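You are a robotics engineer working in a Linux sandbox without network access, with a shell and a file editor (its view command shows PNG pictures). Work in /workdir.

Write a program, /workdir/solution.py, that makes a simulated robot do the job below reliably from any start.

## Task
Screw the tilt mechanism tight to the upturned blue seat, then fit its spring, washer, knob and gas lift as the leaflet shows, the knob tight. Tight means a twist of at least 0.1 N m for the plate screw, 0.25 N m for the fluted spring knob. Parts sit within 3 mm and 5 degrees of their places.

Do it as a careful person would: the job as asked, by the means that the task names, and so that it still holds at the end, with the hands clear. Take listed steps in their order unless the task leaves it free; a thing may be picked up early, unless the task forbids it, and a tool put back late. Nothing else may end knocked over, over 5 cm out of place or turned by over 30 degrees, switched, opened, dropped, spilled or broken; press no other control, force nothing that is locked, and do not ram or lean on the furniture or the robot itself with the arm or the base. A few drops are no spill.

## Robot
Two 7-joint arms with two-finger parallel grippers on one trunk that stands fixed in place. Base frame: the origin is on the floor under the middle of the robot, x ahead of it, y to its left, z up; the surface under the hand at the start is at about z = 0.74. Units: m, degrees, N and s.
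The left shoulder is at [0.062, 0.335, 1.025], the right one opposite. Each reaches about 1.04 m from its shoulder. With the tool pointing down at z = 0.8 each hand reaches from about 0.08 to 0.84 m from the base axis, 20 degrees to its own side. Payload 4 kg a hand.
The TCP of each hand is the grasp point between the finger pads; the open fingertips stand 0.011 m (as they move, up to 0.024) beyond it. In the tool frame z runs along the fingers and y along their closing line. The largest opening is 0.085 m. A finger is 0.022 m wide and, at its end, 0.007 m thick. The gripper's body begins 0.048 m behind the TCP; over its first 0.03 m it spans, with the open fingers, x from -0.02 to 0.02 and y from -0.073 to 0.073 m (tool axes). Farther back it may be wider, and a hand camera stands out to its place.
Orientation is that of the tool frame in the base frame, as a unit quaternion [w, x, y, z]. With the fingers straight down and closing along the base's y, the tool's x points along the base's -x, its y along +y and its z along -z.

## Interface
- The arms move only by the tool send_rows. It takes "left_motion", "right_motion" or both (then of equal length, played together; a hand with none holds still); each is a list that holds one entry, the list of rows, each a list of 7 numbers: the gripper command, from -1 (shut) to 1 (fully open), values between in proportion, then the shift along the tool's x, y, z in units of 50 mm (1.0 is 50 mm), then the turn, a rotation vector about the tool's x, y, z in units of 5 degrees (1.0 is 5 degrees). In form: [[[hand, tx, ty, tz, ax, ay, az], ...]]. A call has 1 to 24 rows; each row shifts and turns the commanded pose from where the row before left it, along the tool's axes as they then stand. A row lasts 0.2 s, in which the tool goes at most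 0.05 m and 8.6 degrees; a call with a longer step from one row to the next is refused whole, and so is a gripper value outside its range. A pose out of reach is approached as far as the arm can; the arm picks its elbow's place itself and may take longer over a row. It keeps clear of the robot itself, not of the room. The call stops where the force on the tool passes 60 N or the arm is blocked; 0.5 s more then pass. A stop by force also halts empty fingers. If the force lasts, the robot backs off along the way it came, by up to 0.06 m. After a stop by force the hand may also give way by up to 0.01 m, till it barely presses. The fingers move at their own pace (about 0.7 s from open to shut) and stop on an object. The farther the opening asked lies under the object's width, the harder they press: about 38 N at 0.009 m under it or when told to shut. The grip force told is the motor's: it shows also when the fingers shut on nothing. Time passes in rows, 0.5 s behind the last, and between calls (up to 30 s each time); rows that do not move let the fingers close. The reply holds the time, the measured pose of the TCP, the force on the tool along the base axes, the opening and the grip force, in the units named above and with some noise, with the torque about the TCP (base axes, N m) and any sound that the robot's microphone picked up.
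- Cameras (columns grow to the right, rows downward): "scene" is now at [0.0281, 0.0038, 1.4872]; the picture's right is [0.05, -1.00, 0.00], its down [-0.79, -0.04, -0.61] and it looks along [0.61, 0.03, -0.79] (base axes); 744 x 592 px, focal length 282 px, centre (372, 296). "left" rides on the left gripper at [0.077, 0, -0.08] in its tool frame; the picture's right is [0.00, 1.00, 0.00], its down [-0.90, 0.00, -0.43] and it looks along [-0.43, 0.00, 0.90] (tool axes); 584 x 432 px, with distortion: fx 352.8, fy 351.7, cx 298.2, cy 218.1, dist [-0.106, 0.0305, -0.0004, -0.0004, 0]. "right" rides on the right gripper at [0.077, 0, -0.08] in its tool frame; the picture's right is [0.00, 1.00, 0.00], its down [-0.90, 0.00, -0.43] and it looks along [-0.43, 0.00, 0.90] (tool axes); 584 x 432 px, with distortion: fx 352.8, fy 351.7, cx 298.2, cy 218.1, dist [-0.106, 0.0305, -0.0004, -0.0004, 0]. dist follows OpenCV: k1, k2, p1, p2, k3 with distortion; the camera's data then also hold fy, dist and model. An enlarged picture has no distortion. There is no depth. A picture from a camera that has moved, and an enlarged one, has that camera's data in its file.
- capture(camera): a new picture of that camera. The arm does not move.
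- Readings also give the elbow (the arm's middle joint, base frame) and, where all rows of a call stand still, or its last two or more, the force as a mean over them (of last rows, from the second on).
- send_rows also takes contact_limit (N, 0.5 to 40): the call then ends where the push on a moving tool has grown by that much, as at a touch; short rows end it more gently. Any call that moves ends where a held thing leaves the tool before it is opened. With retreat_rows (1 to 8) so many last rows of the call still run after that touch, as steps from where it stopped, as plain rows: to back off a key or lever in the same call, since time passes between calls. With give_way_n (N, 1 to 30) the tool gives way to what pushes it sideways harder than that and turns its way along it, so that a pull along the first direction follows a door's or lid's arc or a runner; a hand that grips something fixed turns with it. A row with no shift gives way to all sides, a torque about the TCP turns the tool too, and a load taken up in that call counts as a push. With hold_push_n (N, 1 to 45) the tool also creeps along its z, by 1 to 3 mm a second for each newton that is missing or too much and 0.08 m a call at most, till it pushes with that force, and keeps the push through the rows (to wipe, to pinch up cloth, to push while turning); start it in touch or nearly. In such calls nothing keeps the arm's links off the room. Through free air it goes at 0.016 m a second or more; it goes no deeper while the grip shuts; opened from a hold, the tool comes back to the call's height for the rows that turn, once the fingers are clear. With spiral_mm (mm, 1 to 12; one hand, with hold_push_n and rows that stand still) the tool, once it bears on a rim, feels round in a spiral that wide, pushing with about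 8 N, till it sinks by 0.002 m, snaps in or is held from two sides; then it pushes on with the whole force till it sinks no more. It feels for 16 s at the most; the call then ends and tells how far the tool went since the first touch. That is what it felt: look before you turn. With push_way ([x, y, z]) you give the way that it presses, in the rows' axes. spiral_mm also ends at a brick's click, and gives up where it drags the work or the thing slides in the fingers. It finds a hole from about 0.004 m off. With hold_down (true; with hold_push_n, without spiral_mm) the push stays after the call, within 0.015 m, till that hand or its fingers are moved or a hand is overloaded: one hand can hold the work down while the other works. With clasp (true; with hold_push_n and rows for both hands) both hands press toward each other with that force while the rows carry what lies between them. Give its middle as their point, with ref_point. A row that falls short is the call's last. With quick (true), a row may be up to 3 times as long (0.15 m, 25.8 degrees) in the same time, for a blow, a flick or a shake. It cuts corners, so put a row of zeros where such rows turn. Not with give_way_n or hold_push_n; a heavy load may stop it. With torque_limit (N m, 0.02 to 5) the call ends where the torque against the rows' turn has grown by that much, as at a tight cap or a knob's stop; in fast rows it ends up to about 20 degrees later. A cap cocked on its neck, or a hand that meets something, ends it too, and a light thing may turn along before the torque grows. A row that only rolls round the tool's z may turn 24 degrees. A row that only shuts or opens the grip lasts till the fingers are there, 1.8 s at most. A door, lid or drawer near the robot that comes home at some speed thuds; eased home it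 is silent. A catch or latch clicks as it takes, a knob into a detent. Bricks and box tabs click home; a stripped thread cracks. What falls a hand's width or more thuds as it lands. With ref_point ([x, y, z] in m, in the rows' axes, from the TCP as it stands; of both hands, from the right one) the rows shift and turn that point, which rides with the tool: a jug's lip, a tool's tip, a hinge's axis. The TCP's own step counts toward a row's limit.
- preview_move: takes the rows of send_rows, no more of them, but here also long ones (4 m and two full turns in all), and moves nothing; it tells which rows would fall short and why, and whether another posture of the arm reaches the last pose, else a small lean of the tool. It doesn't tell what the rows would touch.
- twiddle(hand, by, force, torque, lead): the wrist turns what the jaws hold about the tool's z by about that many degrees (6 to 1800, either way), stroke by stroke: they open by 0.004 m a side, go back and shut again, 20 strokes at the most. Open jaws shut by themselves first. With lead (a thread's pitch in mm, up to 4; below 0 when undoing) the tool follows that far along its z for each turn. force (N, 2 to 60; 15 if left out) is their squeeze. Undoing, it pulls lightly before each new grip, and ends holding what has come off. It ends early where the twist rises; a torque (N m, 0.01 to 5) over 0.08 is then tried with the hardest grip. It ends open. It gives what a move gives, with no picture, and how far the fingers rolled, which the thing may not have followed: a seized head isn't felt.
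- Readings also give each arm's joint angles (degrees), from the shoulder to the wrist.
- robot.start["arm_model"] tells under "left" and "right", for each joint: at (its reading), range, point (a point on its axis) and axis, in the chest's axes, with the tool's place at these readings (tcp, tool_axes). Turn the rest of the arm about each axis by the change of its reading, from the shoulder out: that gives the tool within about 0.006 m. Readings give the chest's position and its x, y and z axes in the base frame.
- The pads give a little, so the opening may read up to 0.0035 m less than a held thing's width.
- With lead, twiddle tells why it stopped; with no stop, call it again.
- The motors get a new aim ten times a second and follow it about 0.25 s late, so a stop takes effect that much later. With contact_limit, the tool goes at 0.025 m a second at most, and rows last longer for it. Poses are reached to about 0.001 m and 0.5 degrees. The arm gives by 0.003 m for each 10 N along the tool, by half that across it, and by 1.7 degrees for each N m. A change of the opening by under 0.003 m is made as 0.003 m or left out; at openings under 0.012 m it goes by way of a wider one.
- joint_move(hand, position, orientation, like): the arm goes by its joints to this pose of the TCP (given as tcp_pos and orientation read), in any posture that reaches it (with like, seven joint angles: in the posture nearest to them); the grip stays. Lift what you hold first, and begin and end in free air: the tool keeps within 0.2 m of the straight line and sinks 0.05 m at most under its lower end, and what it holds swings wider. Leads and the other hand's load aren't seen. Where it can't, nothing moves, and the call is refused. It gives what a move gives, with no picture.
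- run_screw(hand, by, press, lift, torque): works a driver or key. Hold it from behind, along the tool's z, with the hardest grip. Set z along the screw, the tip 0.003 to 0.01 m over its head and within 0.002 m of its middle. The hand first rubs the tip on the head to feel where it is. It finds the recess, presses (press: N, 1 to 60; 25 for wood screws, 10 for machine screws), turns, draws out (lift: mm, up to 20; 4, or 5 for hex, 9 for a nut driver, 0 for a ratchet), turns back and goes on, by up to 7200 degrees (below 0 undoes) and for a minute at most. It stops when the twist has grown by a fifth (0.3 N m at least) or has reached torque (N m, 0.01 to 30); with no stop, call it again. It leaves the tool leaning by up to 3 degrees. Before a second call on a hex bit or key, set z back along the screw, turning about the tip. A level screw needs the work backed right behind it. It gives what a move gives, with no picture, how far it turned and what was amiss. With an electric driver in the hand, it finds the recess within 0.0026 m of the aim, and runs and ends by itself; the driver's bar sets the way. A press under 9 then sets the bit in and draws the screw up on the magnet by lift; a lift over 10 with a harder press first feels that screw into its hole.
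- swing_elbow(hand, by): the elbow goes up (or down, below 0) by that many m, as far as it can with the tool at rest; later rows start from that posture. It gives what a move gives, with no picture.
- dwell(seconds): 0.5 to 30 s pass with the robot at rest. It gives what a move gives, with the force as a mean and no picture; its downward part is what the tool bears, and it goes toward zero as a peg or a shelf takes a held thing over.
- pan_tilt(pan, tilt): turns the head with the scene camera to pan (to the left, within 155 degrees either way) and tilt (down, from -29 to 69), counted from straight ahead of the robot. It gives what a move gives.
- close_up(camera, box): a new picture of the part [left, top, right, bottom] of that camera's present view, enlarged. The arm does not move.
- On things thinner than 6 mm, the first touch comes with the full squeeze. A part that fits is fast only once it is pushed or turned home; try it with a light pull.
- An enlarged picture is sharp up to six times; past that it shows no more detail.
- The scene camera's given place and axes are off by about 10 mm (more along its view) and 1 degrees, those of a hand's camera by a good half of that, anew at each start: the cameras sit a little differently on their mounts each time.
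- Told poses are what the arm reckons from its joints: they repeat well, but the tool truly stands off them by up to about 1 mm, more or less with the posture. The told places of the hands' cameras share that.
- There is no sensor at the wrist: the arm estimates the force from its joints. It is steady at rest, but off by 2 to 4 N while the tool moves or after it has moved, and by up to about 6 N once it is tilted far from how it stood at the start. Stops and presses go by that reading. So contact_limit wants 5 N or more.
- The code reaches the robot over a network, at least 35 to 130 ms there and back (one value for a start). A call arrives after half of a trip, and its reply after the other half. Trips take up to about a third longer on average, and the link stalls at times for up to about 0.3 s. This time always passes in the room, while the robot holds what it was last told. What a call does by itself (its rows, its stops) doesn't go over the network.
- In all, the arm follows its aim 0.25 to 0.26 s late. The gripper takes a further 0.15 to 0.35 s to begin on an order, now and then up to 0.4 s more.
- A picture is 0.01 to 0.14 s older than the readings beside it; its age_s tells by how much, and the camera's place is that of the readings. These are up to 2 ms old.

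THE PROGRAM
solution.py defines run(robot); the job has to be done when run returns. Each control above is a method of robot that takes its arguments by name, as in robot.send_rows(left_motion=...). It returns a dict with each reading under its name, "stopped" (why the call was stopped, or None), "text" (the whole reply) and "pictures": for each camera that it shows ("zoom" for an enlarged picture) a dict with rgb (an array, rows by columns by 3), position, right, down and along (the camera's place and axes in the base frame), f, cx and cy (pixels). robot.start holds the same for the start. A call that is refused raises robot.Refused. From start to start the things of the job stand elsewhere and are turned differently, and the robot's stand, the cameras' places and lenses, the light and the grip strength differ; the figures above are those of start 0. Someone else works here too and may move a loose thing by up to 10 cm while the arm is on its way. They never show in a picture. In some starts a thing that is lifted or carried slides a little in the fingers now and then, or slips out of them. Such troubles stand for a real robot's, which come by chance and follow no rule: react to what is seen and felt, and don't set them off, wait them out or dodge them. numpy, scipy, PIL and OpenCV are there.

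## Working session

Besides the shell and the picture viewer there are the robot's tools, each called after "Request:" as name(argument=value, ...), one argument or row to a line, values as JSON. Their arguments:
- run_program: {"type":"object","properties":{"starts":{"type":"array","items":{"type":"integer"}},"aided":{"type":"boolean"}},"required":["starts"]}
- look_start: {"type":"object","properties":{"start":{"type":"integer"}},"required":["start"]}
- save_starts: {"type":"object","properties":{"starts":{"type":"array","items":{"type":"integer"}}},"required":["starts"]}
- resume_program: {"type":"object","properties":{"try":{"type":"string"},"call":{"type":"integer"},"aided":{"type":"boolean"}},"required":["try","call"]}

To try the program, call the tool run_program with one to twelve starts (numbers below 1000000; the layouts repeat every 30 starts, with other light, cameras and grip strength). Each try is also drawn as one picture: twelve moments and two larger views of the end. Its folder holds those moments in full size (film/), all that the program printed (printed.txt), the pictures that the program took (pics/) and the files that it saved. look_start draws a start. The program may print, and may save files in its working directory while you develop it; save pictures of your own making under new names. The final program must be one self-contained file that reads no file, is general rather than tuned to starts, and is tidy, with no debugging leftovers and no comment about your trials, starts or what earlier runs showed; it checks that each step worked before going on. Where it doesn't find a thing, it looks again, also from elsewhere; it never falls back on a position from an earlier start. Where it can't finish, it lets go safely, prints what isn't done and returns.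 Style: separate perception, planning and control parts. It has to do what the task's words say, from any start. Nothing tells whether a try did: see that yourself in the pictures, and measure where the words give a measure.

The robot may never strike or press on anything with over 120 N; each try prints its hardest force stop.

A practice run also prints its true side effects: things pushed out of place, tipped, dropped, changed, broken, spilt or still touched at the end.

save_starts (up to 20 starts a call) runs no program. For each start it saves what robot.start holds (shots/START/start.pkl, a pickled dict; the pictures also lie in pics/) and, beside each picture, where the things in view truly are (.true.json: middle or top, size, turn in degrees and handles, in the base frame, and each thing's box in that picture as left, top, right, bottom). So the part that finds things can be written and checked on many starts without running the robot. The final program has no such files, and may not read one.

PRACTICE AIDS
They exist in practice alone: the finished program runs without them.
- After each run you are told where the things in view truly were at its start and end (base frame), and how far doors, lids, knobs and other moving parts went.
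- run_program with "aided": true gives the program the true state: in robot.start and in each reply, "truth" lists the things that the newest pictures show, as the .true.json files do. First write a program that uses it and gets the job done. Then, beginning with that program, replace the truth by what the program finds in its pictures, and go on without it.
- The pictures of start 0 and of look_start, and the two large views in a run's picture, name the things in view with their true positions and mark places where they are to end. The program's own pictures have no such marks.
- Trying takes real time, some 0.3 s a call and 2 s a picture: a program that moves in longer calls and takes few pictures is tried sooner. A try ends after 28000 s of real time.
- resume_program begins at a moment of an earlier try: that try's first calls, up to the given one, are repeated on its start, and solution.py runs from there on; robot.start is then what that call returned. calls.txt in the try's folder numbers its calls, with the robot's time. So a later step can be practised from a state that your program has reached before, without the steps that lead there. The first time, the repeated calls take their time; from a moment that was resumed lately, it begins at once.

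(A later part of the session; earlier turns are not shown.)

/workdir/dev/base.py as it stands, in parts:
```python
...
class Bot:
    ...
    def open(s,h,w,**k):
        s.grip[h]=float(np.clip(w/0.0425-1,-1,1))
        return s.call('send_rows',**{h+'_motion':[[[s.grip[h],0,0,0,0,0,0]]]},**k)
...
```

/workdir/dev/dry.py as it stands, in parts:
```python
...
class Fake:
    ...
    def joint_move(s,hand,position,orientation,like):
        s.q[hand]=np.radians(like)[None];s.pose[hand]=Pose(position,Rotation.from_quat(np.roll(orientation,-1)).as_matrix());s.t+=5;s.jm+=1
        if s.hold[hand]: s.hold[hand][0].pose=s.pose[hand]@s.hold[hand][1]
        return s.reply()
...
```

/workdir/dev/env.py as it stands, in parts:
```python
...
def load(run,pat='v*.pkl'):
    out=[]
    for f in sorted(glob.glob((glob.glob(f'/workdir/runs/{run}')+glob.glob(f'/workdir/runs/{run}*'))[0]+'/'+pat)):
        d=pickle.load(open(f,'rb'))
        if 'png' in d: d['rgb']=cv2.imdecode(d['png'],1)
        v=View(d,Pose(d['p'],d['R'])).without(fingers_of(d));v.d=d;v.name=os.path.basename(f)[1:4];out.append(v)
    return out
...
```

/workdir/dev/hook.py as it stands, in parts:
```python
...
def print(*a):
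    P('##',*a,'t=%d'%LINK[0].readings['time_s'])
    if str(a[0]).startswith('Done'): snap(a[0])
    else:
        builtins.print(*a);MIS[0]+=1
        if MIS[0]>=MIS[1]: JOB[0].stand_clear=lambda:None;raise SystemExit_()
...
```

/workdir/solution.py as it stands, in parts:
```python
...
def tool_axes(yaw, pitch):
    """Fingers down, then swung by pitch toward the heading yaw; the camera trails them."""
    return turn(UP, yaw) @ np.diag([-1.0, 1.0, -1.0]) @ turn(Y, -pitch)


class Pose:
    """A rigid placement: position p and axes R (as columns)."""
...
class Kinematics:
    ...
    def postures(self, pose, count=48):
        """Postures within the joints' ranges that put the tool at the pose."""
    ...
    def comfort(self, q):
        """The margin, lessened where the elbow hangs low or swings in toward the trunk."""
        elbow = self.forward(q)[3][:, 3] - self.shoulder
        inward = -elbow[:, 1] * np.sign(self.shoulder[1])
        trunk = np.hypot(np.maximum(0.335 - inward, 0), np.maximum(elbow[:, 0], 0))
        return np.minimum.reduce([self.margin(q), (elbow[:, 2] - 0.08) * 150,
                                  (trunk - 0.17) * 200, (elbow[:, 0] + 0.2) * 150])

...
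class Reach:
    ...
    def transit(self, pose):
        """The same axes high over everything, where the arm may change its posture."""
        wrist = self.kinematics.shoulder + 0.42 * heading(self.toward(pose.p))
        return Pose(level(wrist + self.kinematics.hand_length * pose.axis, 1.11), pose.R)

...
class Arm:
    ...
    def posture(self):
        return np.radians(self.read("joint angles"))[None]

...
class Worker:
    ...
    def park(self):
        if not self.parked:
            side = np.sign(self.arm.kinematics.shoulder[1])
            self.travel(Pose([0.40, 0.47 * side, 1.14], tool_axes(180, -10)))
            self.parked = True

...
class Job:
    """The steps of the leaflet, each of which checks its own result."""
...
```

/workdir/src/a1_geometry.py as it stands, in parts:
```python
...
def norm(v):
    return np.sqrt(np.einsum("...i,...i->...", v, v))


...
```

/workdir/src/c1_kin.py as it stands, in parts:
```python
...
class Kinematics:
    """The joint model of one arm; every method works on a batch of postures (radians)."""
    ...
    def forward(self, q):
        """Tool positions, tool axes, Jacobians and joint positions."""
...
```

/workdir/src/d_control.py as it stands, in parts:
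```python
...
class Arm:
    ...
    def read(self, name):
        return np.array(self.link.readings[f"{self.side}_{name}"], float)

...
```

```bash
cd /workdir; grep -h -B5 "finds no way" runs/034_start{10,16}/out.txt | cut -c1-200 | head -60; grep -c refused runs/034*/out.txt | tr '\n' ' '
```

```text
299   refused joint_move was refused: it found no way there; nothing moved
300   refused joint_move was refused: it found no way there; nothing moved
302   refused joint_move was refused: it found no way there; nothing moved
303   refused joint_move was refused: it found no way there; nothing moved
305   refused joint_move was refused: it found no way there; nothing moved
305 ## Mishap: the right arm finds no way. t=339
--
351   refused joint_move was refused: it found no way there; nothing moved
352   refused joint_move was refused: it found no way there; nothing moved
354   refused joint_move was refused: it found no way there; nothing moved
355   refused joint_move was refused: it found no way there; nothing moved
357   refused joint_move was refused: it found no way there; nothing moved
357 ## Mishap: the right arm finds no way. t=396
--
626   refused joint_move was refused: it found no way there; nothing moved
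627   refused joint_move was refused: it found no way there; nothing moved
629   refused joint_move was refused: it found no way there; nothing moved
630   refused joint_move was refused: it found no way there; nothing moved
632   refused joint_move was refused: it found no way there; nothing moved
632 ## Mishap: the right arm finds no way. t=748
--
637   refused joint_move was refused: it found no way there; nothing moved
638   refused joint_move was refused: it found no way there; nothing moved
640   refused joint_move was refused: it found no way there; nothing moved
641   refused joint_move was refused: it found no way there; nothing moved
643   refused joint_move was refused: it found no way there; nothing moved
643 ## Mishap: the right arm finds no way. t=752
--
648   refused joint_move was refused: it found no way there; nothing moved
649   refused joint_move was refused: it found no way there; nothing moved
651   refused joint_move was refused: it found no way there; nothing moved
652   refused joint_move was refused: it found no way there; nothing moved
654   refused joint_move was refused: it found no way there; nothing moved
654 ## Mishap: the right arm finds no way. t=756
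655 ## Gave up: the right arm finds no way. Not done: screwing the mechanism tight; fitting the spring; fitting the washer; fitting the knob; tightening the knob; fitting the gas lift. t=758
--
402   refused joint_move was refused: it found no way there; nothing moved
403   refused joint_move was refused: it found no way there; nothing moved
405   refused joint_move was refused: it found no way there; nothing moved
406   refused joint_move was refused: it found no way there; nothing moved
408   refused joint_move was refused: it found no way there; nothing moved
408 ## Mishap: the right arm finds no way. t=441
--
448   refused joint_move was refused: it found no way there; nothing moved
449   refused joint_move was refused: it found no way there; nothing moved
451   refused joint_move was refused: it found no way there; nothing moved
452   refused joint_move was refused: it found no way there; nothing moved
454   refused joint_move was refused: it found no way there; nothing moved
454 ## Mishap: the right arm finds no way. t=486
--
532   refused joint_move was refused: it found no way there; nothing moved
533   refused joint_move was refused: it found no way there; nothing moved
535   refused joint_move was refused: it found no way there; nothing moved
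536   refused joint_move was refused: it found no way there; nothing moved
538   refused joint_move was refused: it found no way there; nothing moved
538 ## Mishap: the right arm finds no way. t=582
--
831   refused joint_move was refused: it found no way there; nothing moved
832   refused joint_move was refused: it found no way there; nothing moved
834   refused joint_move was refused: it found no way there; nothing moved
runs/034_start0/out.txt:10 runs/034_start1/out.txt:7 runs/034_start10/out.txt:31 runs/034_start13/out.txt:6 runs/034_start16/out.txt:37 runs/034_start20/out.txt:24 runs/034_start22/out.txt:42 runs/034_start25/out.txt:6 runs/034_start28/out.txt:19 runs/034_start3/out.txt:48 runs/034_start5/out.txt:43 runs/034_start9/out.txt:13 
```

```bash
cd /workdir && ls runs/034_start10 | grep -v "^v[0-9]" | head; grep -n joint_move runs/034_start10/calls.txt | head -12 | cut -c1-330; sed -n 292,306p runs/034_start10/calls.txt | cut -c1-200; awk '$1>=290 && $1<=312' runs/034_start10/trace.txt | cut -c1-160
```

```text
calls.txt
film
film.png
fits.pkl
out.txt
pics
printed.txt
snap130.pkl
snap203.pkl
snap61.pkl
81:81 97.7 s joint_move
238:238 269.1 s joint_move
301:301 346.1 s joint_move
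315:315 365.8 s joint_move
347:347 403.3 s joint_move
359:359 421.1 s joint_move
401:401 480.5 s joint_move
421:421 512.2 s joint_move
433:433 527.7 s joint_move
449:449 553.4 s joint_move
531:531 651.1 s joint_move
292 331.2 s preview_move
293 332.2 s send_rows
294 335.3 s send_rows
295 335.5 s preview_move
296 338.6 s send_rows
297 339.5 s send_rows
298 339.8 s preview_move
299 340.0 s preview_move
300 341.2 s send_rows
301 346.1 s joint_move
302 346.1 s preview_move
303 349.2 s send_rows
304 350.2 s send_rows
305 351.1 s send_rows
306 352.1 s send_rows
290 329.4 send_rows r 1  [615.6 -394.8 763.9] F [1.4, 0.5, 1.0] T [-0.08, 0.27, -0.04] op [10.5] 
291 330.6 send_rows r 3  [615.8 -394.8 783.8] F [2.5, 0.8, 0.8] T [-0.31, 0.38, -0.21] op [10.5] 
293 332.2 send_rows r 2  [615.1 -395.0 804.1] F [1.8, 0.3, 0.2] T [-0.06, 0.32, 0.0] op [10.5] 
294 335.3 send_rows r 13  [727.3 -391.2 1109.8] F [0.5, 1.2, 0.0] T [-0.37, 0.07, -0.18] op [10.5] 
297 338.6 send_rows r 13  [476.0 -371.4 1109.5] F [1.1, 1.2, 1.6] T [-0.31, 0.15, 0.12] op [10.5] 
298 339.5 send_rows r 2  [477.4 -370.3 1109.7] F [0.5, 1.1, 0.3] T [-0.23, 0.06, -0.03] op [10.5] 
306 341.2 send_rows r 3  [477.3 -370.3 1129.7] F [0.3, 0.6, 0.8] T [-0.26, 0.04, 0.23] op [10.5] 
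307 346.1 joint_move r 0  [726.5 -392.1 1109.6] F [2.1, 0.4, 0.7] T [-0.26, 0.4, -0.12] op [10.5] 
309 349.2 send_rows r 13  [616.3 -395.7 795.7] F [0.9, 0.2, 1.0] T [-0.13, 0.1, 0.07] op [10.5] 
310 350.2 send_rows r 2  [615.2 -395.0 776.6] F [1.7, 0.0, 1.7] T [-0.14, 0.4, 0.1] op [10.5] 
311 351.1 send_rows r 2  [615.7 -395.6 775.9] F [2.2, -0.7, 1.4] T [-0.17, 0.31, 0.08] op [10.5] 
312 352.1 send_rows r 2  [615.5 -394.5 775.5] F [1.3, -0.6, 1.8] T [-0.17, 0.33, 0.07] op [10.5] 
```

```bash
cd /workdir && cat > dev/j1.py <<'E'
import pickle
def run(robot):
    job=Job(robot);rng=np.random.default_rng(int(robot.start['left_tcp_pos'][0]*1e4))
    for w in job.workers.values(): w.park()
    w=job.workers['right'];a=w.arm;K=a.kinematics;L=[]
    for k in range(70):
        goal=Pose([rng.uniform(.5,.72),rng.uniform(-.5,.15),.8],tool_axes(rng.uniform(-180,180),rng.choice([0,0,0,45,-25,30])))
        high=w.reach.transit(goal);Q=K.postures(high);Q=Q[K.comfort(Q)>7]
        if not len(Q): continue
        q=Q[rng.integers(len(Q))];q0=a.posture[0];p0=a.pose
        try:
            r=robot.joint_move(hand='right',position=high.p.tolist(),orientation=np.roll(Rotation.from_matrix(high.R).as_quat(),1).tolist(),like=np.degrees(q).tolist())
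            t=r['time_s']-job.link.readings['time_s'];job.link.readings=r;L.append((q0,q,a.posture[0],t,r['text']))
        except robot.Refused as e: L.append((q0,q,None,0,str(e)))
        pickle.dump(L,open('jm.pkl','wb'))
E
cat src/[a-z]*.py dev/j1.py > solution.py
```

```text
(no output)
```

Request:
run_program(
  starts=[0,3],
  aided=true,
)

```text
start 0: the program ran to its end; ended at 725 s after 75 calls; force stops 0; side effects: none; picture: runs/035_start0/film.png
truly, at the start (base frame, m): blue task seat middle [0.648, -0.037, 0.767], turned -90.0 degrees; small tilt mechanism middle [0.608, 0.296, 0.798], turned -90.0 degrees; tilt spring middle [0.568, -0.301, 0.77], turned -90.0 degrees; spring washer middle [0.568, -0.421, 0.762], turned -90.0 degrees; short gas lift middle [0.753, 0.243, 0.871], turned -90.0 degrees; plate screw middle [0.473, -0.363, 0.75], turned 166.0 degrees; plate screw middle [0.515, -0.475, 0.744], turned 64.0 degrees; plate screw middle [0.549, -0.475, 0.744], turned -102.0 degrees; plate screw middle [0.469, -0.454, 0.744], turned -148.0 degrees; fluted spring knob middle [0.633, -0.361, 0.771], turned -90.0 degrees; knob board middle [0.578, -0.361, 0.753], turned -90.0 degrees; cross screwdriver middle [0.756, -0.41, 0.841], turned -92.0 degrees; electric cross screwdriver middle [0.758, -0.324, 0.899], turned -92.0 degrees; way bar (green end pushed in: it drives in; red: o middle [0.754, -0.324, 0.848], slid to 0.005 (shut -0.005, open 0.005); mechanism board middle [0.638, 0.298, 0.764], turned -90.0 degrees; electric cross screwdriver shaft middle [0.759, -0.324, 0.795], turned to -0.1 degrees (shut 0.0, open 360.0)
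truly, at the end (base frame, m): blue task seat middle [0.648, -0.037, 0.767], turned -90.0 degrees; small tilt mechanism middle [0.608, 0.296, 0.798], turned -90.0 degrees; tilt spring middle [0.568, -0.301, 0.77], turned -90.0 degrees; spring washer middle [0.568, -0.421, 0.762], turned -90.0 degrees; short gas lift middle [0.753, 0.243, 0.871], turned -90.0 degrees; plate screw middle [0.473, -0.363, 0.75], turned 166.0 degrees; plate screw middle [0.515, -0.475, 0.744], turned 64.0 degrees; plate screw middle [0.549, -0.475, 0.744], turned -102.0 degrees; fluted spring knob middle [0.633, -0.361, 0.771], turned -90.0 degrees
truly, parts that move: way bar (green end pushed in: it drives in; red: o slides from -5 (shut) to 5 (open) mm: 5 at the start, 5 to 5 on the way, 5 at the end; electric cross screwdriver shaft turns from 0 (shut) to 360 (open) degrees: -0.1 at the start, -0.1 to -0.1 on the way, -0.1 at the end

start 3: the program ran to its end; ended at 680 s after 74 calls; force stops 0; side effects: none; picture: runs/035_start3/film.png
truly, at the start (base frame, m): blue task seat middle [0.648, 0.034, 0.767], turned -90.0 degrees; small tilt mechanism middle [0.608, 0.367, 0.798], turned -90.0 degrees; tilt spring middle [0.568, -0.231, 0.77], turned -90.0 degrees; spring washer middle [0.568, -0.351, 0.762], turned -90.0 degrees; short gas lift middle [0.753, 0.314, 0.871], turned -90.0 degrees; plate screw middle [0.466, -0.234, 0.744], turned -51.0 degrees; plate screw middle [0.543, -0.304, 0.753], turned -165.0 degrees; plate screw middle [0.503, -0.313, 0.761], turned -90.0 degrees; plate screw middle [0.473, -0.367, 0.749], turned -119.0 degrees; fluted spring knob middle [0.651, -0.446, 0.766], turned 3.0 degrees; electric cross screwdriver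 middle [0.756, -0.248, 0.899], turned -90.0 degrees; knob board middle [0.578, -0.291, 0.753], turned -90.0 degrees
truly, at the end (base frame, m): blue task seat middle [0.648, 0.034, 0.767], turned -90.0 degrees; small tilt mechanism middle [0.608, 0.367, 0.798], turned -90.0 degrees; tilt spring middle [0.568, -0.231, 0.77], turned -90.0 degrees; spring washer middle [0.568, -0.351, 0.762], turned -90.0 degrees; short gas lift middle [0.753, 0.314, 0.871], turned -90.0 degrees; plate screw middle [0.466, -0.234, 0.744], turned -51.0 degrees; plate screw middle [0.543, -0.304, 0.753], turned -165.0 degrees; plate screw middle [0.503, -0.313, 0.761], turned -90.0 degrees; plate screw middle [0.473, -0.367, 0.749], turned -119.0 degrees; fluted spring knob middle [0.651, -0.446, 0.766], turned 3.0 degrees
truly, parts that move: way bar (green end pushed in: it drives in; red: o slides from -5 (shut) to 5 (open) mm: 5 at the start, 5 to 5 on the way, 5 at the end; electric cross screwdriver shaft turns from 0 (shut) to 360 (open) degrees: -0.1 at the start, -0.1 to -0.1 on the way, -0.1 at the end
```

```bash
cd /workdir && cat > dev/j2.py <<'E'
exec(open('/workdir/dev/env.py').read())
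ST=pickle.load(open('/workdir/shots/0/start.pkl','rb'));ch=Pose(ST['chest position'],np.array(ST['chest axes']).T)
Kn=Kinematics(ST['arm_model']['right'],ch)
print(np.degrees(Kn.low).round(),np.degrees(Kn.high).round(),Kn.hand_length)
I=lambda q:' '.join('%4d'%x for x in np.degrees(q))
rows=[]
for s in (0,3):
    for q0,q,q1,t,text in pickle.load(open(f'/workdir/runs/035_start{s}/jm.pkl','rb')):
        Q=q0+np.linspace(0,1,41)[:,None]*(q-q0);p=Kn.forward(Q)[0];d=p[-1]-p[0]
        u=np.clip((p-p[0])@d/(d@d+1e-9),0,1);off=norm(p-p[0]-u[:,None]*d).max();sink=min(p[0,2],p[-1,2])-p[:,2].min()
        rows.append((q1 is None,off,sink,q0,q,q1,t,text))
R=[r for r in rows if r[0]];A=[r for r in rows if not r[0]]
print(len(R),len(A))
for r in R: print('REF off %.2f sink %.3f |'%r[1:3],I(r[3]),'|',I(r[4]))
easy=[r for r in A if r[1]<0.2 and r[2]<0.05];print('accepted easy',len(easy),'mean t %.1f'%np.mean([r[6] for r in easy]),'max posture diff',max(np.degrees(np.abs(r[5]-r[4]).max()) for r in easy))
for r in [r for r in A if not(r[1]<0.2 and r[2]<0.05)][:14]: print('OK  off %.2f sink %.3f t %.0f |'%(r[1],r[2],r[6]),I(r[3]),'|',I(r[4]),'| diff %d'%np.degrees(np.abs(r[5]-r[4]).max()))
print(len(A)-len(easy),[l for l in A[0][7].split('\n') if not l.startswith(('left_','right_','chest','head','time'))][:4])
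E
python3 dev/j2.py
```

```text
[-175. -126. -175.    2. -175. -117. -175.] [175. 126. 175. 145. 175. 117. 175.] 0.30950085621852474
8 129
REF off 0.58 sink 0.000 |   -2   26  -65   76 -156  -92   61 |   30   14   -1   82  164 -102  -38
REF off 0.43 sink 0.000 |   -4   21  -51   76 -163  -89  -44 |   23   14   -8   77    2   87 -132
REF off 0.58 sink 0.000 |   42   20   60   78  162  -90   47 |   11   17  -29   83 -160 -108 -158
REF off 0.57 sink 0.000 |   42   20   60   78  162  -90   47 |   29   16    7   91 -141  -91 -118
REF off 0.44 sink 0.159 |   39   16   46   79  167  -88  134 |  -11   51  -98   90    6  106  -81
REF off 0.57 sink 0.002 |  -56   26  -68   76 -155  -92  -73 |   41   17   51   79  166  -89  123
REF off 0.57 sink 0.002 |   68   18   55   79  164  -89  -25 |  -14   24  -63   77 -158  -91   -4
REF off 0.57 sink 0.000 |   68   18   55   79  164  -89  -25 |   34   18   37   93 -164 -109 -143
accepted easy 38 mean t 5.9 max posture diff 5.513475215486766
OK  off 0.06 sink 0.057 t 14 |   20   15   20   82  -14  106  159 |  -32   29  -69   82    0   72 -114 | diff 4
OK  off 0.22 sink 0.011 t 14 |  132  -36   92   83   56  108 -123 |  -53   31  -67   89   51   37  149 | diff 0
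OK  off 0.25 sink 0.003 t 8 |  -52   31  -67   89   50   37  149 |  117  -43   79   78   45  105    4 | diff 1
OK  off 0.55 sink 0.000 t 12 |  117  -42   80   78   44  104    5 |   -6   16  -19   83 -165  -51  -18 | diff 1
OK  off 0.49 sink 0.001 t 17 |   -2   26  -65   76 -156  -92   61 |   36   16   -4   91  160  -29   28 | diff 2
OK  off 0.44 sink 0.000 t 11 |   25   17   49   78  166  -89   84 |   28   14   11   77   -2   87  116 | diff 0
OK  off 0.43 sink 0.001 t 11 |   28   14   11   78   -2   87  116 |   41   26   77   78  153  -94   44 | diff 2
OK  off 0.56 sink 0.003 t 21 |   41   28   79   78  152  -95   45 |   -3   20  -49   76 -164  -89  -44 | diff 1
OK  off 0.51 sink 0.004 t 22 |   -4   21  -51   76 -163  -89  -44 |   34   28   77   85  143  -59   17 | diff 1
OK  off 0.31 sink 0.002 t 8 |   34   27   75   85  145  -58   16 |   25   14   -3   77    0   87  -60 | diff 1
OK  off 0.07 sink 0.072 t 9 |  -29   32  -80   76   32   96    4 |   52   21   63   83  -10  109 -157 | diff 1
OK  off 0.09 sink 0.090 t 8 |   51   21   62   83  -10  109 -157 |  -24   46 -101   76   48  107  -61 | diff 0
OK  off 0.09 sink 0.089 t 8 |  -24   46 -100   76   47  107  -61 |   59   16   43   78  -11   88   66 | diff 5
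OK  off 0.37 sink 0.000 t 10 |    8   19  -29   90  -30   94  -59 |   21   18  -22   91 -128  -85 -111 | diff 2
91 []
```

```bash
cd /workdir && f() { grep -v "refused\|joint_move\|preview" runs/034_start$1/out.txt; }; f 20 | awk '/took electric/{p=1} p' | cut -c1-130 | grep -v "near find_hole" | head -64
```

```text
951  took electric driver op [45.3] off [-0.6 -0.1 0.1] F [-3.8  1.   3.3]
960  near screw_height v116-117 [0.7 -2.1 -0.8] q 0.75
960 screw 0 [-12.8]
961  held electric driver v118-118 foot [0.2 0.6 0.2] turn 0.3 q 0.71 err [0.1 -0.5 -41.6] tilt 0/0
980   drive False seat [([0.648, -0.037, 0.767], -90.0)]
986  near screw_height v119-120 [-1.0 -1.1 -4.3] q 0.73
986 screw 0 [-16.3]
987  held electric driver v121-121 foot [-1.2 -0.2 -0.1] turn 0.5 q 0.67 err [-3.0 0.6 -40.8] tilt 0/1
998    send_rows None ['heard: click']
1000   drive True seat [([0.648, -0.037, 0.767], -90.0)]
1007  near screw_height v122-123 [-1.4 -1.2 -4.5] q 0.69
1007 screw 0 [-16.5]
1015  near screw_height v124-125 [-0.5 -1.1 0.4] q 0.74
1015 screw 3 [-11.6]
1016  held electric driver v126-126 foot [-0.0 -0.1 -0.0] turn 0.0 q 0.63 err [-3.0 0.2 -41.1] tilt 1/1
1035   drive False seat [([0.648, -0.037, 0.767], -90.0)]
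1041  near screw_height v127-128 [0.1 -1.0 -5.2] q 0.73
1041 screw 3 [-17.2]
1042  held electric driver v129-129 foot [-0.5 -0.4 0.1] turn 0.3 q 0.64 err [-3.2 -0.1 -40.7] tilt 1/2
1053   drive False seat [([0.648, -0.037, 0.767], -90.0)]
1060  near screw_height v130-131 [-0.6 -1.1 -4.4] q 0.74
1060 screw 3 [-16.4]
1061  held electric driver v132-132 foot [0.1 0.1 -0.1] turn 0.1 q 0.63 err [-3.0 -0.6 -41.4] tilt 0/2
1074   drive False seat [([0.648, -0.037, 0.767], -90.0)]
1080  near screw_height v133-134 [-0.3 -1.0 -4.7] q 0.74
1080 screw 3 [-16.7]
1081  held electric driver v135-135 foot [-0.7 -0.0 0.1] turn 0.3 q 0.66 err [-3.7 -0.4 -40.7] tilt 1/2
1092   drive False seat [([0.648, -0.037, 0.767], -90.0)]
1104  flat v136-137 [-3.7 -0.2 0.0] 0.18 q 0.83
1114  near screw_height v138-139 [-0.0 -1.1 -5.1] q 0.73
1114 screw 3 [-17.1]
1115  held electric driver v140-140 foot [-0.2 -0.1 -0.1] turn 0.1 q 0.63 err [-4.0 -0.3 -41.3] tilt 1/2
1124   drive False seat [([0.648, -0.037, 0.767], -90.0)]
1130  near screw_height v141-142 [-0.5 -1.1 -4.5] q 0.75
1130 screw 3 [-16.5]
1131  held electric driver v143-143 foot [0.7 -0.2 0.0] turn 0.3 q 0.63 err [-3.5 -0.5 -41.0] tilt 1/2
1140    send_rows None ['heard: click']
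1142   drive True seat [([0.648, -0.037, 0.767], -90.0)]
1148  near screw_height v144-145 [-0.3 -1.1 -4.8] q 0.74
1148 screw 3 [-16.8]
1156  near screw_height v146-147 [-0.3 -0.8 0.4] q 0.79
1156 screw 1 [-11.6]
1157  held electric driver v148-148 foot [-0.7 -0.1 -0.1] turn 0.3 q 0.63 err [-3.6 -0.0 -41.0] tilt 1/2
1176   drive False seat [([0.648, -0.037, 0.767], -90.0)]
1182  near screw_height v149-150 [-0.5 -0.8 -4.4] q 0.74
1182 screw 1 [-16.4]
1183  held electric driver v151-151 foot [-0.8 0.5 0.2] turn 0.4 q 0.66 err [-4.0 -0.3 -40.6] tilt 1/3
1195   drive False seat [([0.648, -0.037, 0.767], -90.0)]
1201  near screw_height v152-153 [-0.1 -1.0 -4.7] q 0.75
1201 screw 1 [-16.7]
1202  held electric driver v154-154 foot [-0.3 -0.1 -0.0] turn 0.1 q 0.67 err [-3.8 0.2 -41.2] tilt 1/2
1212   drive False seat [([0.648, -0.037, 0.767], -90.0)]
1220  near screw_height v155-156 [-0.2 -0.9 -4.5] q 0.74
1220 screw 1 [-16.5]
1221  held electric driver v157-157 foot [0.4 0.0 0.0] turn 0.1 q 0.64 err [-3.5 0.1 -40.4] tilt 1/3
1230    send_rows None ['heard: click']
1232   drive True seat [([0.648, -0.037, 0.767], -90.0)]
1239  near screw_height v158-159 [-0.2 -0.9 -4.4] q 0.70
1239 screw 1 [-16.4]
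1246  near screw_height v160-161 [-0.7 -2.6 0.5] q 0.74
1246 screw 2 [-11.5]
1247  held electric driver v162-162 foot [-0.8 -0.1 0.1] turn 0.4 q 0.65 err [-3.8 0.2 -41.6] tilt 2/3
1263   drive False seat [([0.648, -0.037, 0.767], -90.0)]
1270  near screw_height v163-164 [-0.5 -1.4 -2.4] q 0.73
```

```bash
cd /workdir && awk '($1>=962 && $1<=980)||($1>=1043 && $1<=1053)' runs/034_start20/trace.txt | cut -c1-170; f() { grep -v "refused\|joint_move\|preview" runs/034_start$1/out.txt; }; f 20 | awk '$1>1270' | cut -c1-130 | grep -v "near find_hole\|near screw_h" | head -24; for s in 22 9 13 25 5 10 16; do echo $s $(grep -o "drive [TF]" runs/034_start$s/out.txt | cut -c7 | tr -d '\n'); done
```

```text
963 1153.5 send_rows r 3  [694.6 50.6 953.1] F [-2.4, 1.9, 0.6] T [-0.25, 0.09, -0.49] op [45.0] 
964 1154.5 send_rows r 2  [695.1 50.7 954.9] F [-2.3, 2.7, 0.1] T [-0.3, -0.04, -0.62] op [45.0] 
965 1155.4 send_rows r 2  [695.0 49.2 944.8] F [-0.6, 1.8, 0.9] T [-0.19, 0.27, -0.36] op [45.0] 
966 1156.4 send_rows r 2  [695.2 51.0 944.9] F [-0.2, 1.2, 0.1] T [-0.12, 0.3, -0.28] op [45.0] 
967 1157.3 send_rows r 2  [694.6 49.9 946.0] F [0.8, 0.8, 0.2] T [-0.11, 0.4, -0.18] op [45.0] 
968 1159.1 send_rows r 6 {'contact_limit': 5} [695.1 50.0 943.7] F [0.1, 0.8, 2.4] T [-0.03, 0.47, -0.15] op [45.0] stopped in row 6 (right hand): the force
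969 1161.6 send_rows r 10 {'hold_push_n': 10} [693.7 50.1 940.5] F [-2.2, -0.1, 3.4] T [-0.02, 0.46, -0.27] op [44.0] 
970 1164.2 send_rows r 10 {'hold_push_n': 10} [694.2 50.2 940.1] F [-3.0, -0.5, 6.6] T [-0.08, 0.57, -0.27] op [42.8] 
971 1166.8 send_rows r 10 {'hold_push_n': 10} [694.0 49.9 939.5] F [-2.2, 0.1, 6.1] T [-0.13, 0.55, -0.28] op [41.8] 
972 1169.4 send_rows r 10 {'hold_push_n': 10} [694.1 50.1 938.7] F [-2.1, 0.4, 5.9] T [-0.13, 0.49, -0.29] op [41.8] 
973 1172.0 send_rows r 10 {'hold_push_n': 10} [694.2 49.9 937.8] F [-3.8, 0.5, 7.2] T [-0.17, 0.47, -0.31] op [41.8] 
974 1174.5 send_rows r 10 {'hold_push_n': 10} [694.0 49.9 937.1] F [-3.5, 0.7, 6.3] T [-0.15, 0.42, -0.32] op [41.8] 
975 1177.1 send_rows r 10 {'hold_push_n': 10} [694.0 49.9 936.4] F [-3.6, 0.3, 7.2] T [-0.1, 0.31, -0.16] op [41.8] 
976 1179.7 send_rows r 10 {'hold_push_n': 10} [693.8 50.0 936.4] F [-2.9, 0.7, 5.9] T [-0.14, 0.22, -0.13] op [41.8] 
977 1182.2 send_rows r 10 {'hold_push_n': 10} [694.1 50.1 936.4] F [-3.6, 0.5, 6.6] T [-0.14, 0.32, -0.18] op [41.8] 
978 1184.8 send_rows r 10 {'hold_push_n': 10} [694.1 50.1 936.4] F [-3.6, 0.5, 6.6] T [-0.13, 0.31, -0.22] op [41.8] 
979 1186.1 send_rows r 3  [694.9 49.6 939.7] F [-1.8, 0.5, 0.7] T [-0.1, 0.12, -0.26] op [41.8] 
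980 1187.5 send_rows r 4  [694.5 49.8 960.0] F [0.5, 0.7, -1.6] T [-0.09, 0.21, -0.31] op [41.8] 
1044 1263.4 send_rows r 3  [572.6 -125.2 949.6] F [-2.5, 1.1, 1.0] T [-0.13, 0.13, -0.41] op [41.8] 
1045 1264.3 send_rows r 2  [572.9 -123.9 941.2] F [-1.3, 1.3, 0.9] T [-0.16, 0.21, -0.24] op [41.8] 
1046 1265.3 send_rows r 2  [573.2 -125.1 940.5] F [-1.6, 2.3, 0.7] T [-0.25, 0.15, -0.31] op [41.8] 
1047 1266.3 send_rows r 2  [572.1 -123.7 940.7] F [-1.1, 1.7, 0.9] T [-0.2, 0.29, -0.3] op [41.8] 
1048 1267.9 send_rows r 6 {'contact_limit': 5} [572.9 -124.1 939.6] F [-1.5, 2.1, 1.7] T [-0.26, 0.21, -0.33] op [41.8] stopped in row 5 (right hand): the force
1049 1270.4 send_rows r 10 {'hold_push_n': 10} [572.8 -123.7 939.6] F [-0.9, 2.1, 7.4] T [-0.26, 0.17, -0.35] op [41.8] 
1050 1273.0 send_rows r 10 {'hold_push_n': 10} [572.4 -124.0 939.6] F [-0.4, 2.1, 6.3] T [-0.27, 0.2, -0.32] op [41.8] 
1051 1275.6 send_rows r 10 {'hold_push_n': 10} [572.4 -123.7 939.6] F [-1.0, 2.0, 7.7] T [-0.25, 0.18, -0.3] op [41.8] 
1052 1276.7 send_rows r 3  [572.3 -124.8 943.9] F [-1.8, 0.9, -0.3] T [-0.11, 0.1, -0.36] op [41.8] 
1053 1278.1 send_rows r 4  [572.7 -124.0 964.0] F [-0.2, 1.0, -1.2] T [-0.18, 0.11, -0.43] op [41.8] 
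1271  held electric driver v165-165 foot [0.3 -0.6 0.5] turn 0.3 q 0.65 err [-4.8 -0.1 -41.4] tilt 2/3
1284   drive False seat [([0.648, -0.037, 0.767], -90.0)]
1291 screw 2 [-15.7]
1292  held electric driver v168-168 foot [-2.8 -0.1 5.0] turn 1.3 q 0.61 err [-4.4 0.2 -41.1] tilt 3/3
1298 ## Mishap: the right arm fell short by 10 mm. t=1580
1307 screw 2 [-15.5]
1308  held electric driver v171-171 foot [-4.5 -0.4 34.3] turn 4.1 q 0.40 err [-6.6 0.4 -39.4] tilt 7/3
1326   drive False seat [([0.648, -0.037, 0.767], -90.0)]
1336  flat v172-173 [-2.8 -2.0 0.0] 0.05 q 0.84
1347 screw 2 [-16.3]
1348  held electric driver v176-176 foot [6.8 0.4 82.5] turn 32.6 q 0.28 err [-56.0 0.5 -11.4] tilt 39/98
1348 ## Mishap: the right arm finds no way. t=1650
1352  near: no views
1352  near: no views
1352 screw 2 None
1362 screw 2 [-16.1]
1375 Traceback (most recent call last):
  File "solution.py", line 2494, in run
    steps[0][1]()
    ~~~~~~~~~~~^^
  File "solution.py", line 2410, in fasten_mechanism
    self.insist(self.drive_screw, index, times=3)
    ~~~~~~~~~~~^^^^^^^^^^^^^^^^^^^^^^^^^^^^^^^^^^
  File "solution.py", line 2032, in insist
22 TTTT
9 TTTT
13 TTTT
25 TTTT
5 FTFFFTTT
10 T
16 TT
```

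```bash
cd /workdir && awk '($1>=1276 && $1<=1326)' runs/034_start20/trace.txt | cut -c1-150 | sed 's/send_rows //; s/stopped in row.*/STOP/' | awk 'NR<=26 || NR>30'; n=$(grep -m1 "heard: click" runs/034_start22/out.txt | cut -d' ' -f1); awk -v n=$n '($1>=n-6 && $1<=n+1)' runs/034_start22/trace.txt | cut -c1-150| sed 's/send_rows //; s/stopped in row.*/STOP/'
```

```text
1276 1553.9 r 2  [593.7 50.2 942.6] F [-3.0, 0.8, -0.8] T [-0.03, -0.1, -0.31] op [41.8] 
1277 1555.7 r 6 {'contact_limit': 5} [593.5 50.0 938.7] F [-1.8, 1.3, 2.5] T [0.0, 0.2, -0.38] op [41.8] STOP
1278 1558.3 r 10 {'hold_push_n': 10} [593.5 49.9 938.3] F [-1.9, 0.8, 6.8] T [-0.06, 0.18, -0.38] op [41.8] 
1279 1560.8 r 10 {'hold_push_n': 10} [593.3 50.3 937.4] F [-1.5, 1.1, 7.0] T [-0.03, 0.12, -0.38] op [41.8] 
1280 1563.4 r 10 {'hold_push_n': 10} [593.2 50.2 937.1] F [-1.7, 1.1, 7.2] T [-0.04, 0.14, -0.39] op [41.8] 
1281 1566.0 r 10 {'hold_push_n': 10} [593.2 50.2 937.1] F [-1.6, 1.0, 7.3] T [-0.03, 0.13, -0.38] op [41.8] 
1282 1568.5 r 10 {'hold_push_n': 10} [593.2 50.2 937.1] F [-1.6, 1.2, 7.2] T [-0.03, 0.12, -0.4] op [41.8] 
1283 1569.7 r 3  [592.5 50.1 941.0] F [-1.3, 1.3, 0.0] T [-0.13, 0.18, -0.42] op [41.8] 
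1284 1571.0 r 4  [593.2 49.7 961.5] F [-0.4, 1.1, -0.8] T [-0.11, 0.16, -0.36] op [41.8] 
1287 1572.4 r 3  [554.0 70.3 957.5] F [0.4, 0.9, -0.8] T [-0.11, 0.2, -0.38] op [41.8] 
1288 1573.4 r 2  [554.3 70.1 957.9] F [-1.1, 1.5, -0.8] T [-0.16, 0.14, -0.34] op [41.8] 
1290 1574.6 r 3  [552.7 29.3 957.3] F [0.1, 1.0, -0.5] T [-0.07, 0.25, -0.36] op [41.8] 
1294 1576.4 r 3  [597.0 50.0 954.2] F [-1.6, 1.9, 0.0] T [-0.14, 0.06, -0.52] op [41.8] 
1295 1577.4 r 2  [596.3 50.6 935.3] F [-0.6, 1.6, 2.6] T [0.03, 0.21, -0.44] op [41.8] 
1296 1578.3 r 2  [597.3 50.8 935.1] F [-3.0, 0.0, 13.7] T [-0.17, -0.05, -0.37] op [41.8] 
1297 1579.3 r 2  [597.0 50.5 935.0] F [-3.7, -1.5, 24.4] T [-0.44, -0.17, -0.34] op [41.8] 
1298 1580.2 r 2  [598.1 49.8 935.0] F [-3.3, -1.1, 33.0] T [-0.47, -0.48, -0.46] op [41.8] 
1299 1581.5 r 3  [597.9 48.5 935.1] F [-0.6, 0.5, 11.3] T [-0.23, -0.46, -0.38] op [41.8] 
1300 1582.7 r 3  [595.3 50.8 945.4] F [-2.4, 2.6, -0.8] T [-0.15, -0.13, -0.56] op [41.8] 
1301 1583.6 r 2  [598.4 49.8 955.3] F [-2.2, 2.0, -0.5] T [-0.21, -0.03, -0.43] op [41.8] 
1304 1585.0 r 3  [553.6 69.5 955.8] F [-0.6, -0.1, -0.8] T [0.12, 0.1, -0.19] op [41.8] 
1306 1586.2 r 3  [553.8 29.4 956.5] F [0.8, 2.1, 0.4] T [-0.12, 0.38, -0.41] op [41.8] 
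1310 1588.2 r 4  [605.9 50.6 937.2] F [-2.2, 0.6, 0.8] T [-0.07, 0.17, -0.3] op [41.8] 
1311 1589.6 r 4  [608.0 53.9 868.7] F [0.2, 2.6, 4.7] T [-0.2, 0.82, -0.47] op [41.8] 
1312 1590.7 r 2  [601.8 47.2 847.2] F [-0.8, 0.8, 2.9] T [-0.12, 0.68, -0.38] op [41.8] 
1313 1591.7 r 2  [605.8 50.2 856.8] F [-1.8, 1.2, 0.0] T [-0.11, 0.28, -0.45] op [41.8] 
1318 1598.9 r 10 {'hold_push_n': 10} [604.2 51.4 836.6] F [-3.5, 0.6, 6.6] T [-0.18, 0.33, -0.5] op [41.8] 
1319 1601.5 r 10 {'hold_push_n': 10} [603.6 51.4 836.3] F [-3.1, 1.6, 6.8] T [-0.16, 0.34, -0.44] op [41.8] 
1320 1604.0 r 10 {'hold_push_n': 10} [603.2 51.4 835.8] F [-3.9, 1.4, 6.3] T [-0.16, 0.36, -0.47] op [41.8] 
1321 1606.6 r 10 {'hold_push_n': 10} [603.3 51.6 835.3] F [-5.7, -0.1, 7.7] T [-0.23, 0.31, -0.57] op [41.8] 
1322 1609.2 r 10 {'hold_push_n': 10} [603.1 51.6 835.2] F [-4.6, 1.5, 6.2] T [-0.18, 0.31, -0.51] op [41.8] 
1323 1611.7 r 10 {'hold_push_n': 10} [602.9 51.6 835.0] F [-5.0, 1.3, 7.2] T [-0.22, 0.29, -0.52] op [41.8] 
1324 1614.3 r 10 {'hold_push_n': 10} [602.9 51.6 834.8] F [-6.3, 0.9, 6.7] T [-0.19, 0.3, -0.55] op [41.8] 
1325 1615.5 r 3  [602.1 50.8 836.2] F [-5.1, 1.6, 0.6] T [-0.23, 0.61, -0.65] op [41.8] 
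1326 1616.8 r 4  [605.6 50.4 858.3] F [-0.2, 2.5, -1.8] T [-0.24, 0.27, -0.55] op [41.8] 
873 1081.3 r 2  [696.1 119.5 953.6] F [0.0, -0.2, -3.2] T [0.07, -0.03, 0.06] op [43.2] 
874 1082.2 r 2  [695.6 119.6 944.9] F [-0.9, -0.5, -2.9] T [0.14, -0.01, 0.05] op [43.2] 
875 1083.2 r 2  [696.1 119.3 945.1] F [-1.1, -0.2, -3.1] T [0.13, -0.08, -0.1] op [43.2] 
876 1085.1 r 6 {'contact_limit': 5} [695.9 119.0 943.3] F [-0.5, -1.1, -1.8] T [0.24, -0.02, -0.01] op [42.9] STOP
877 1087.7 r 10 {'hold_push_n': 10} [695.1 118.7 939.7] F [-1.8, -0.7, 4.8] T [0.3, -0.04, 0.04] op [42.0] 
878 1090.2 r 10 {'hold_push_n': 10} [695.2 118.9 937.3] F [-1.9, 0.0, 5.5] T [0.26, -0.03, -0.05] op [42.0] 
879 1092.8 r 10 {'hold_push_n': 10} [695.5 118.6 935.7] F [-2.6, -1.2, 7.0] T [0.08, 0.13, 0.38] op [42.0] 
880 1094.0 r 3  [695.6 118.6 935.6] F [-1.4, -0.2, 1.9] T [0.41, -0.13, -0.02] op [42.0] 
```

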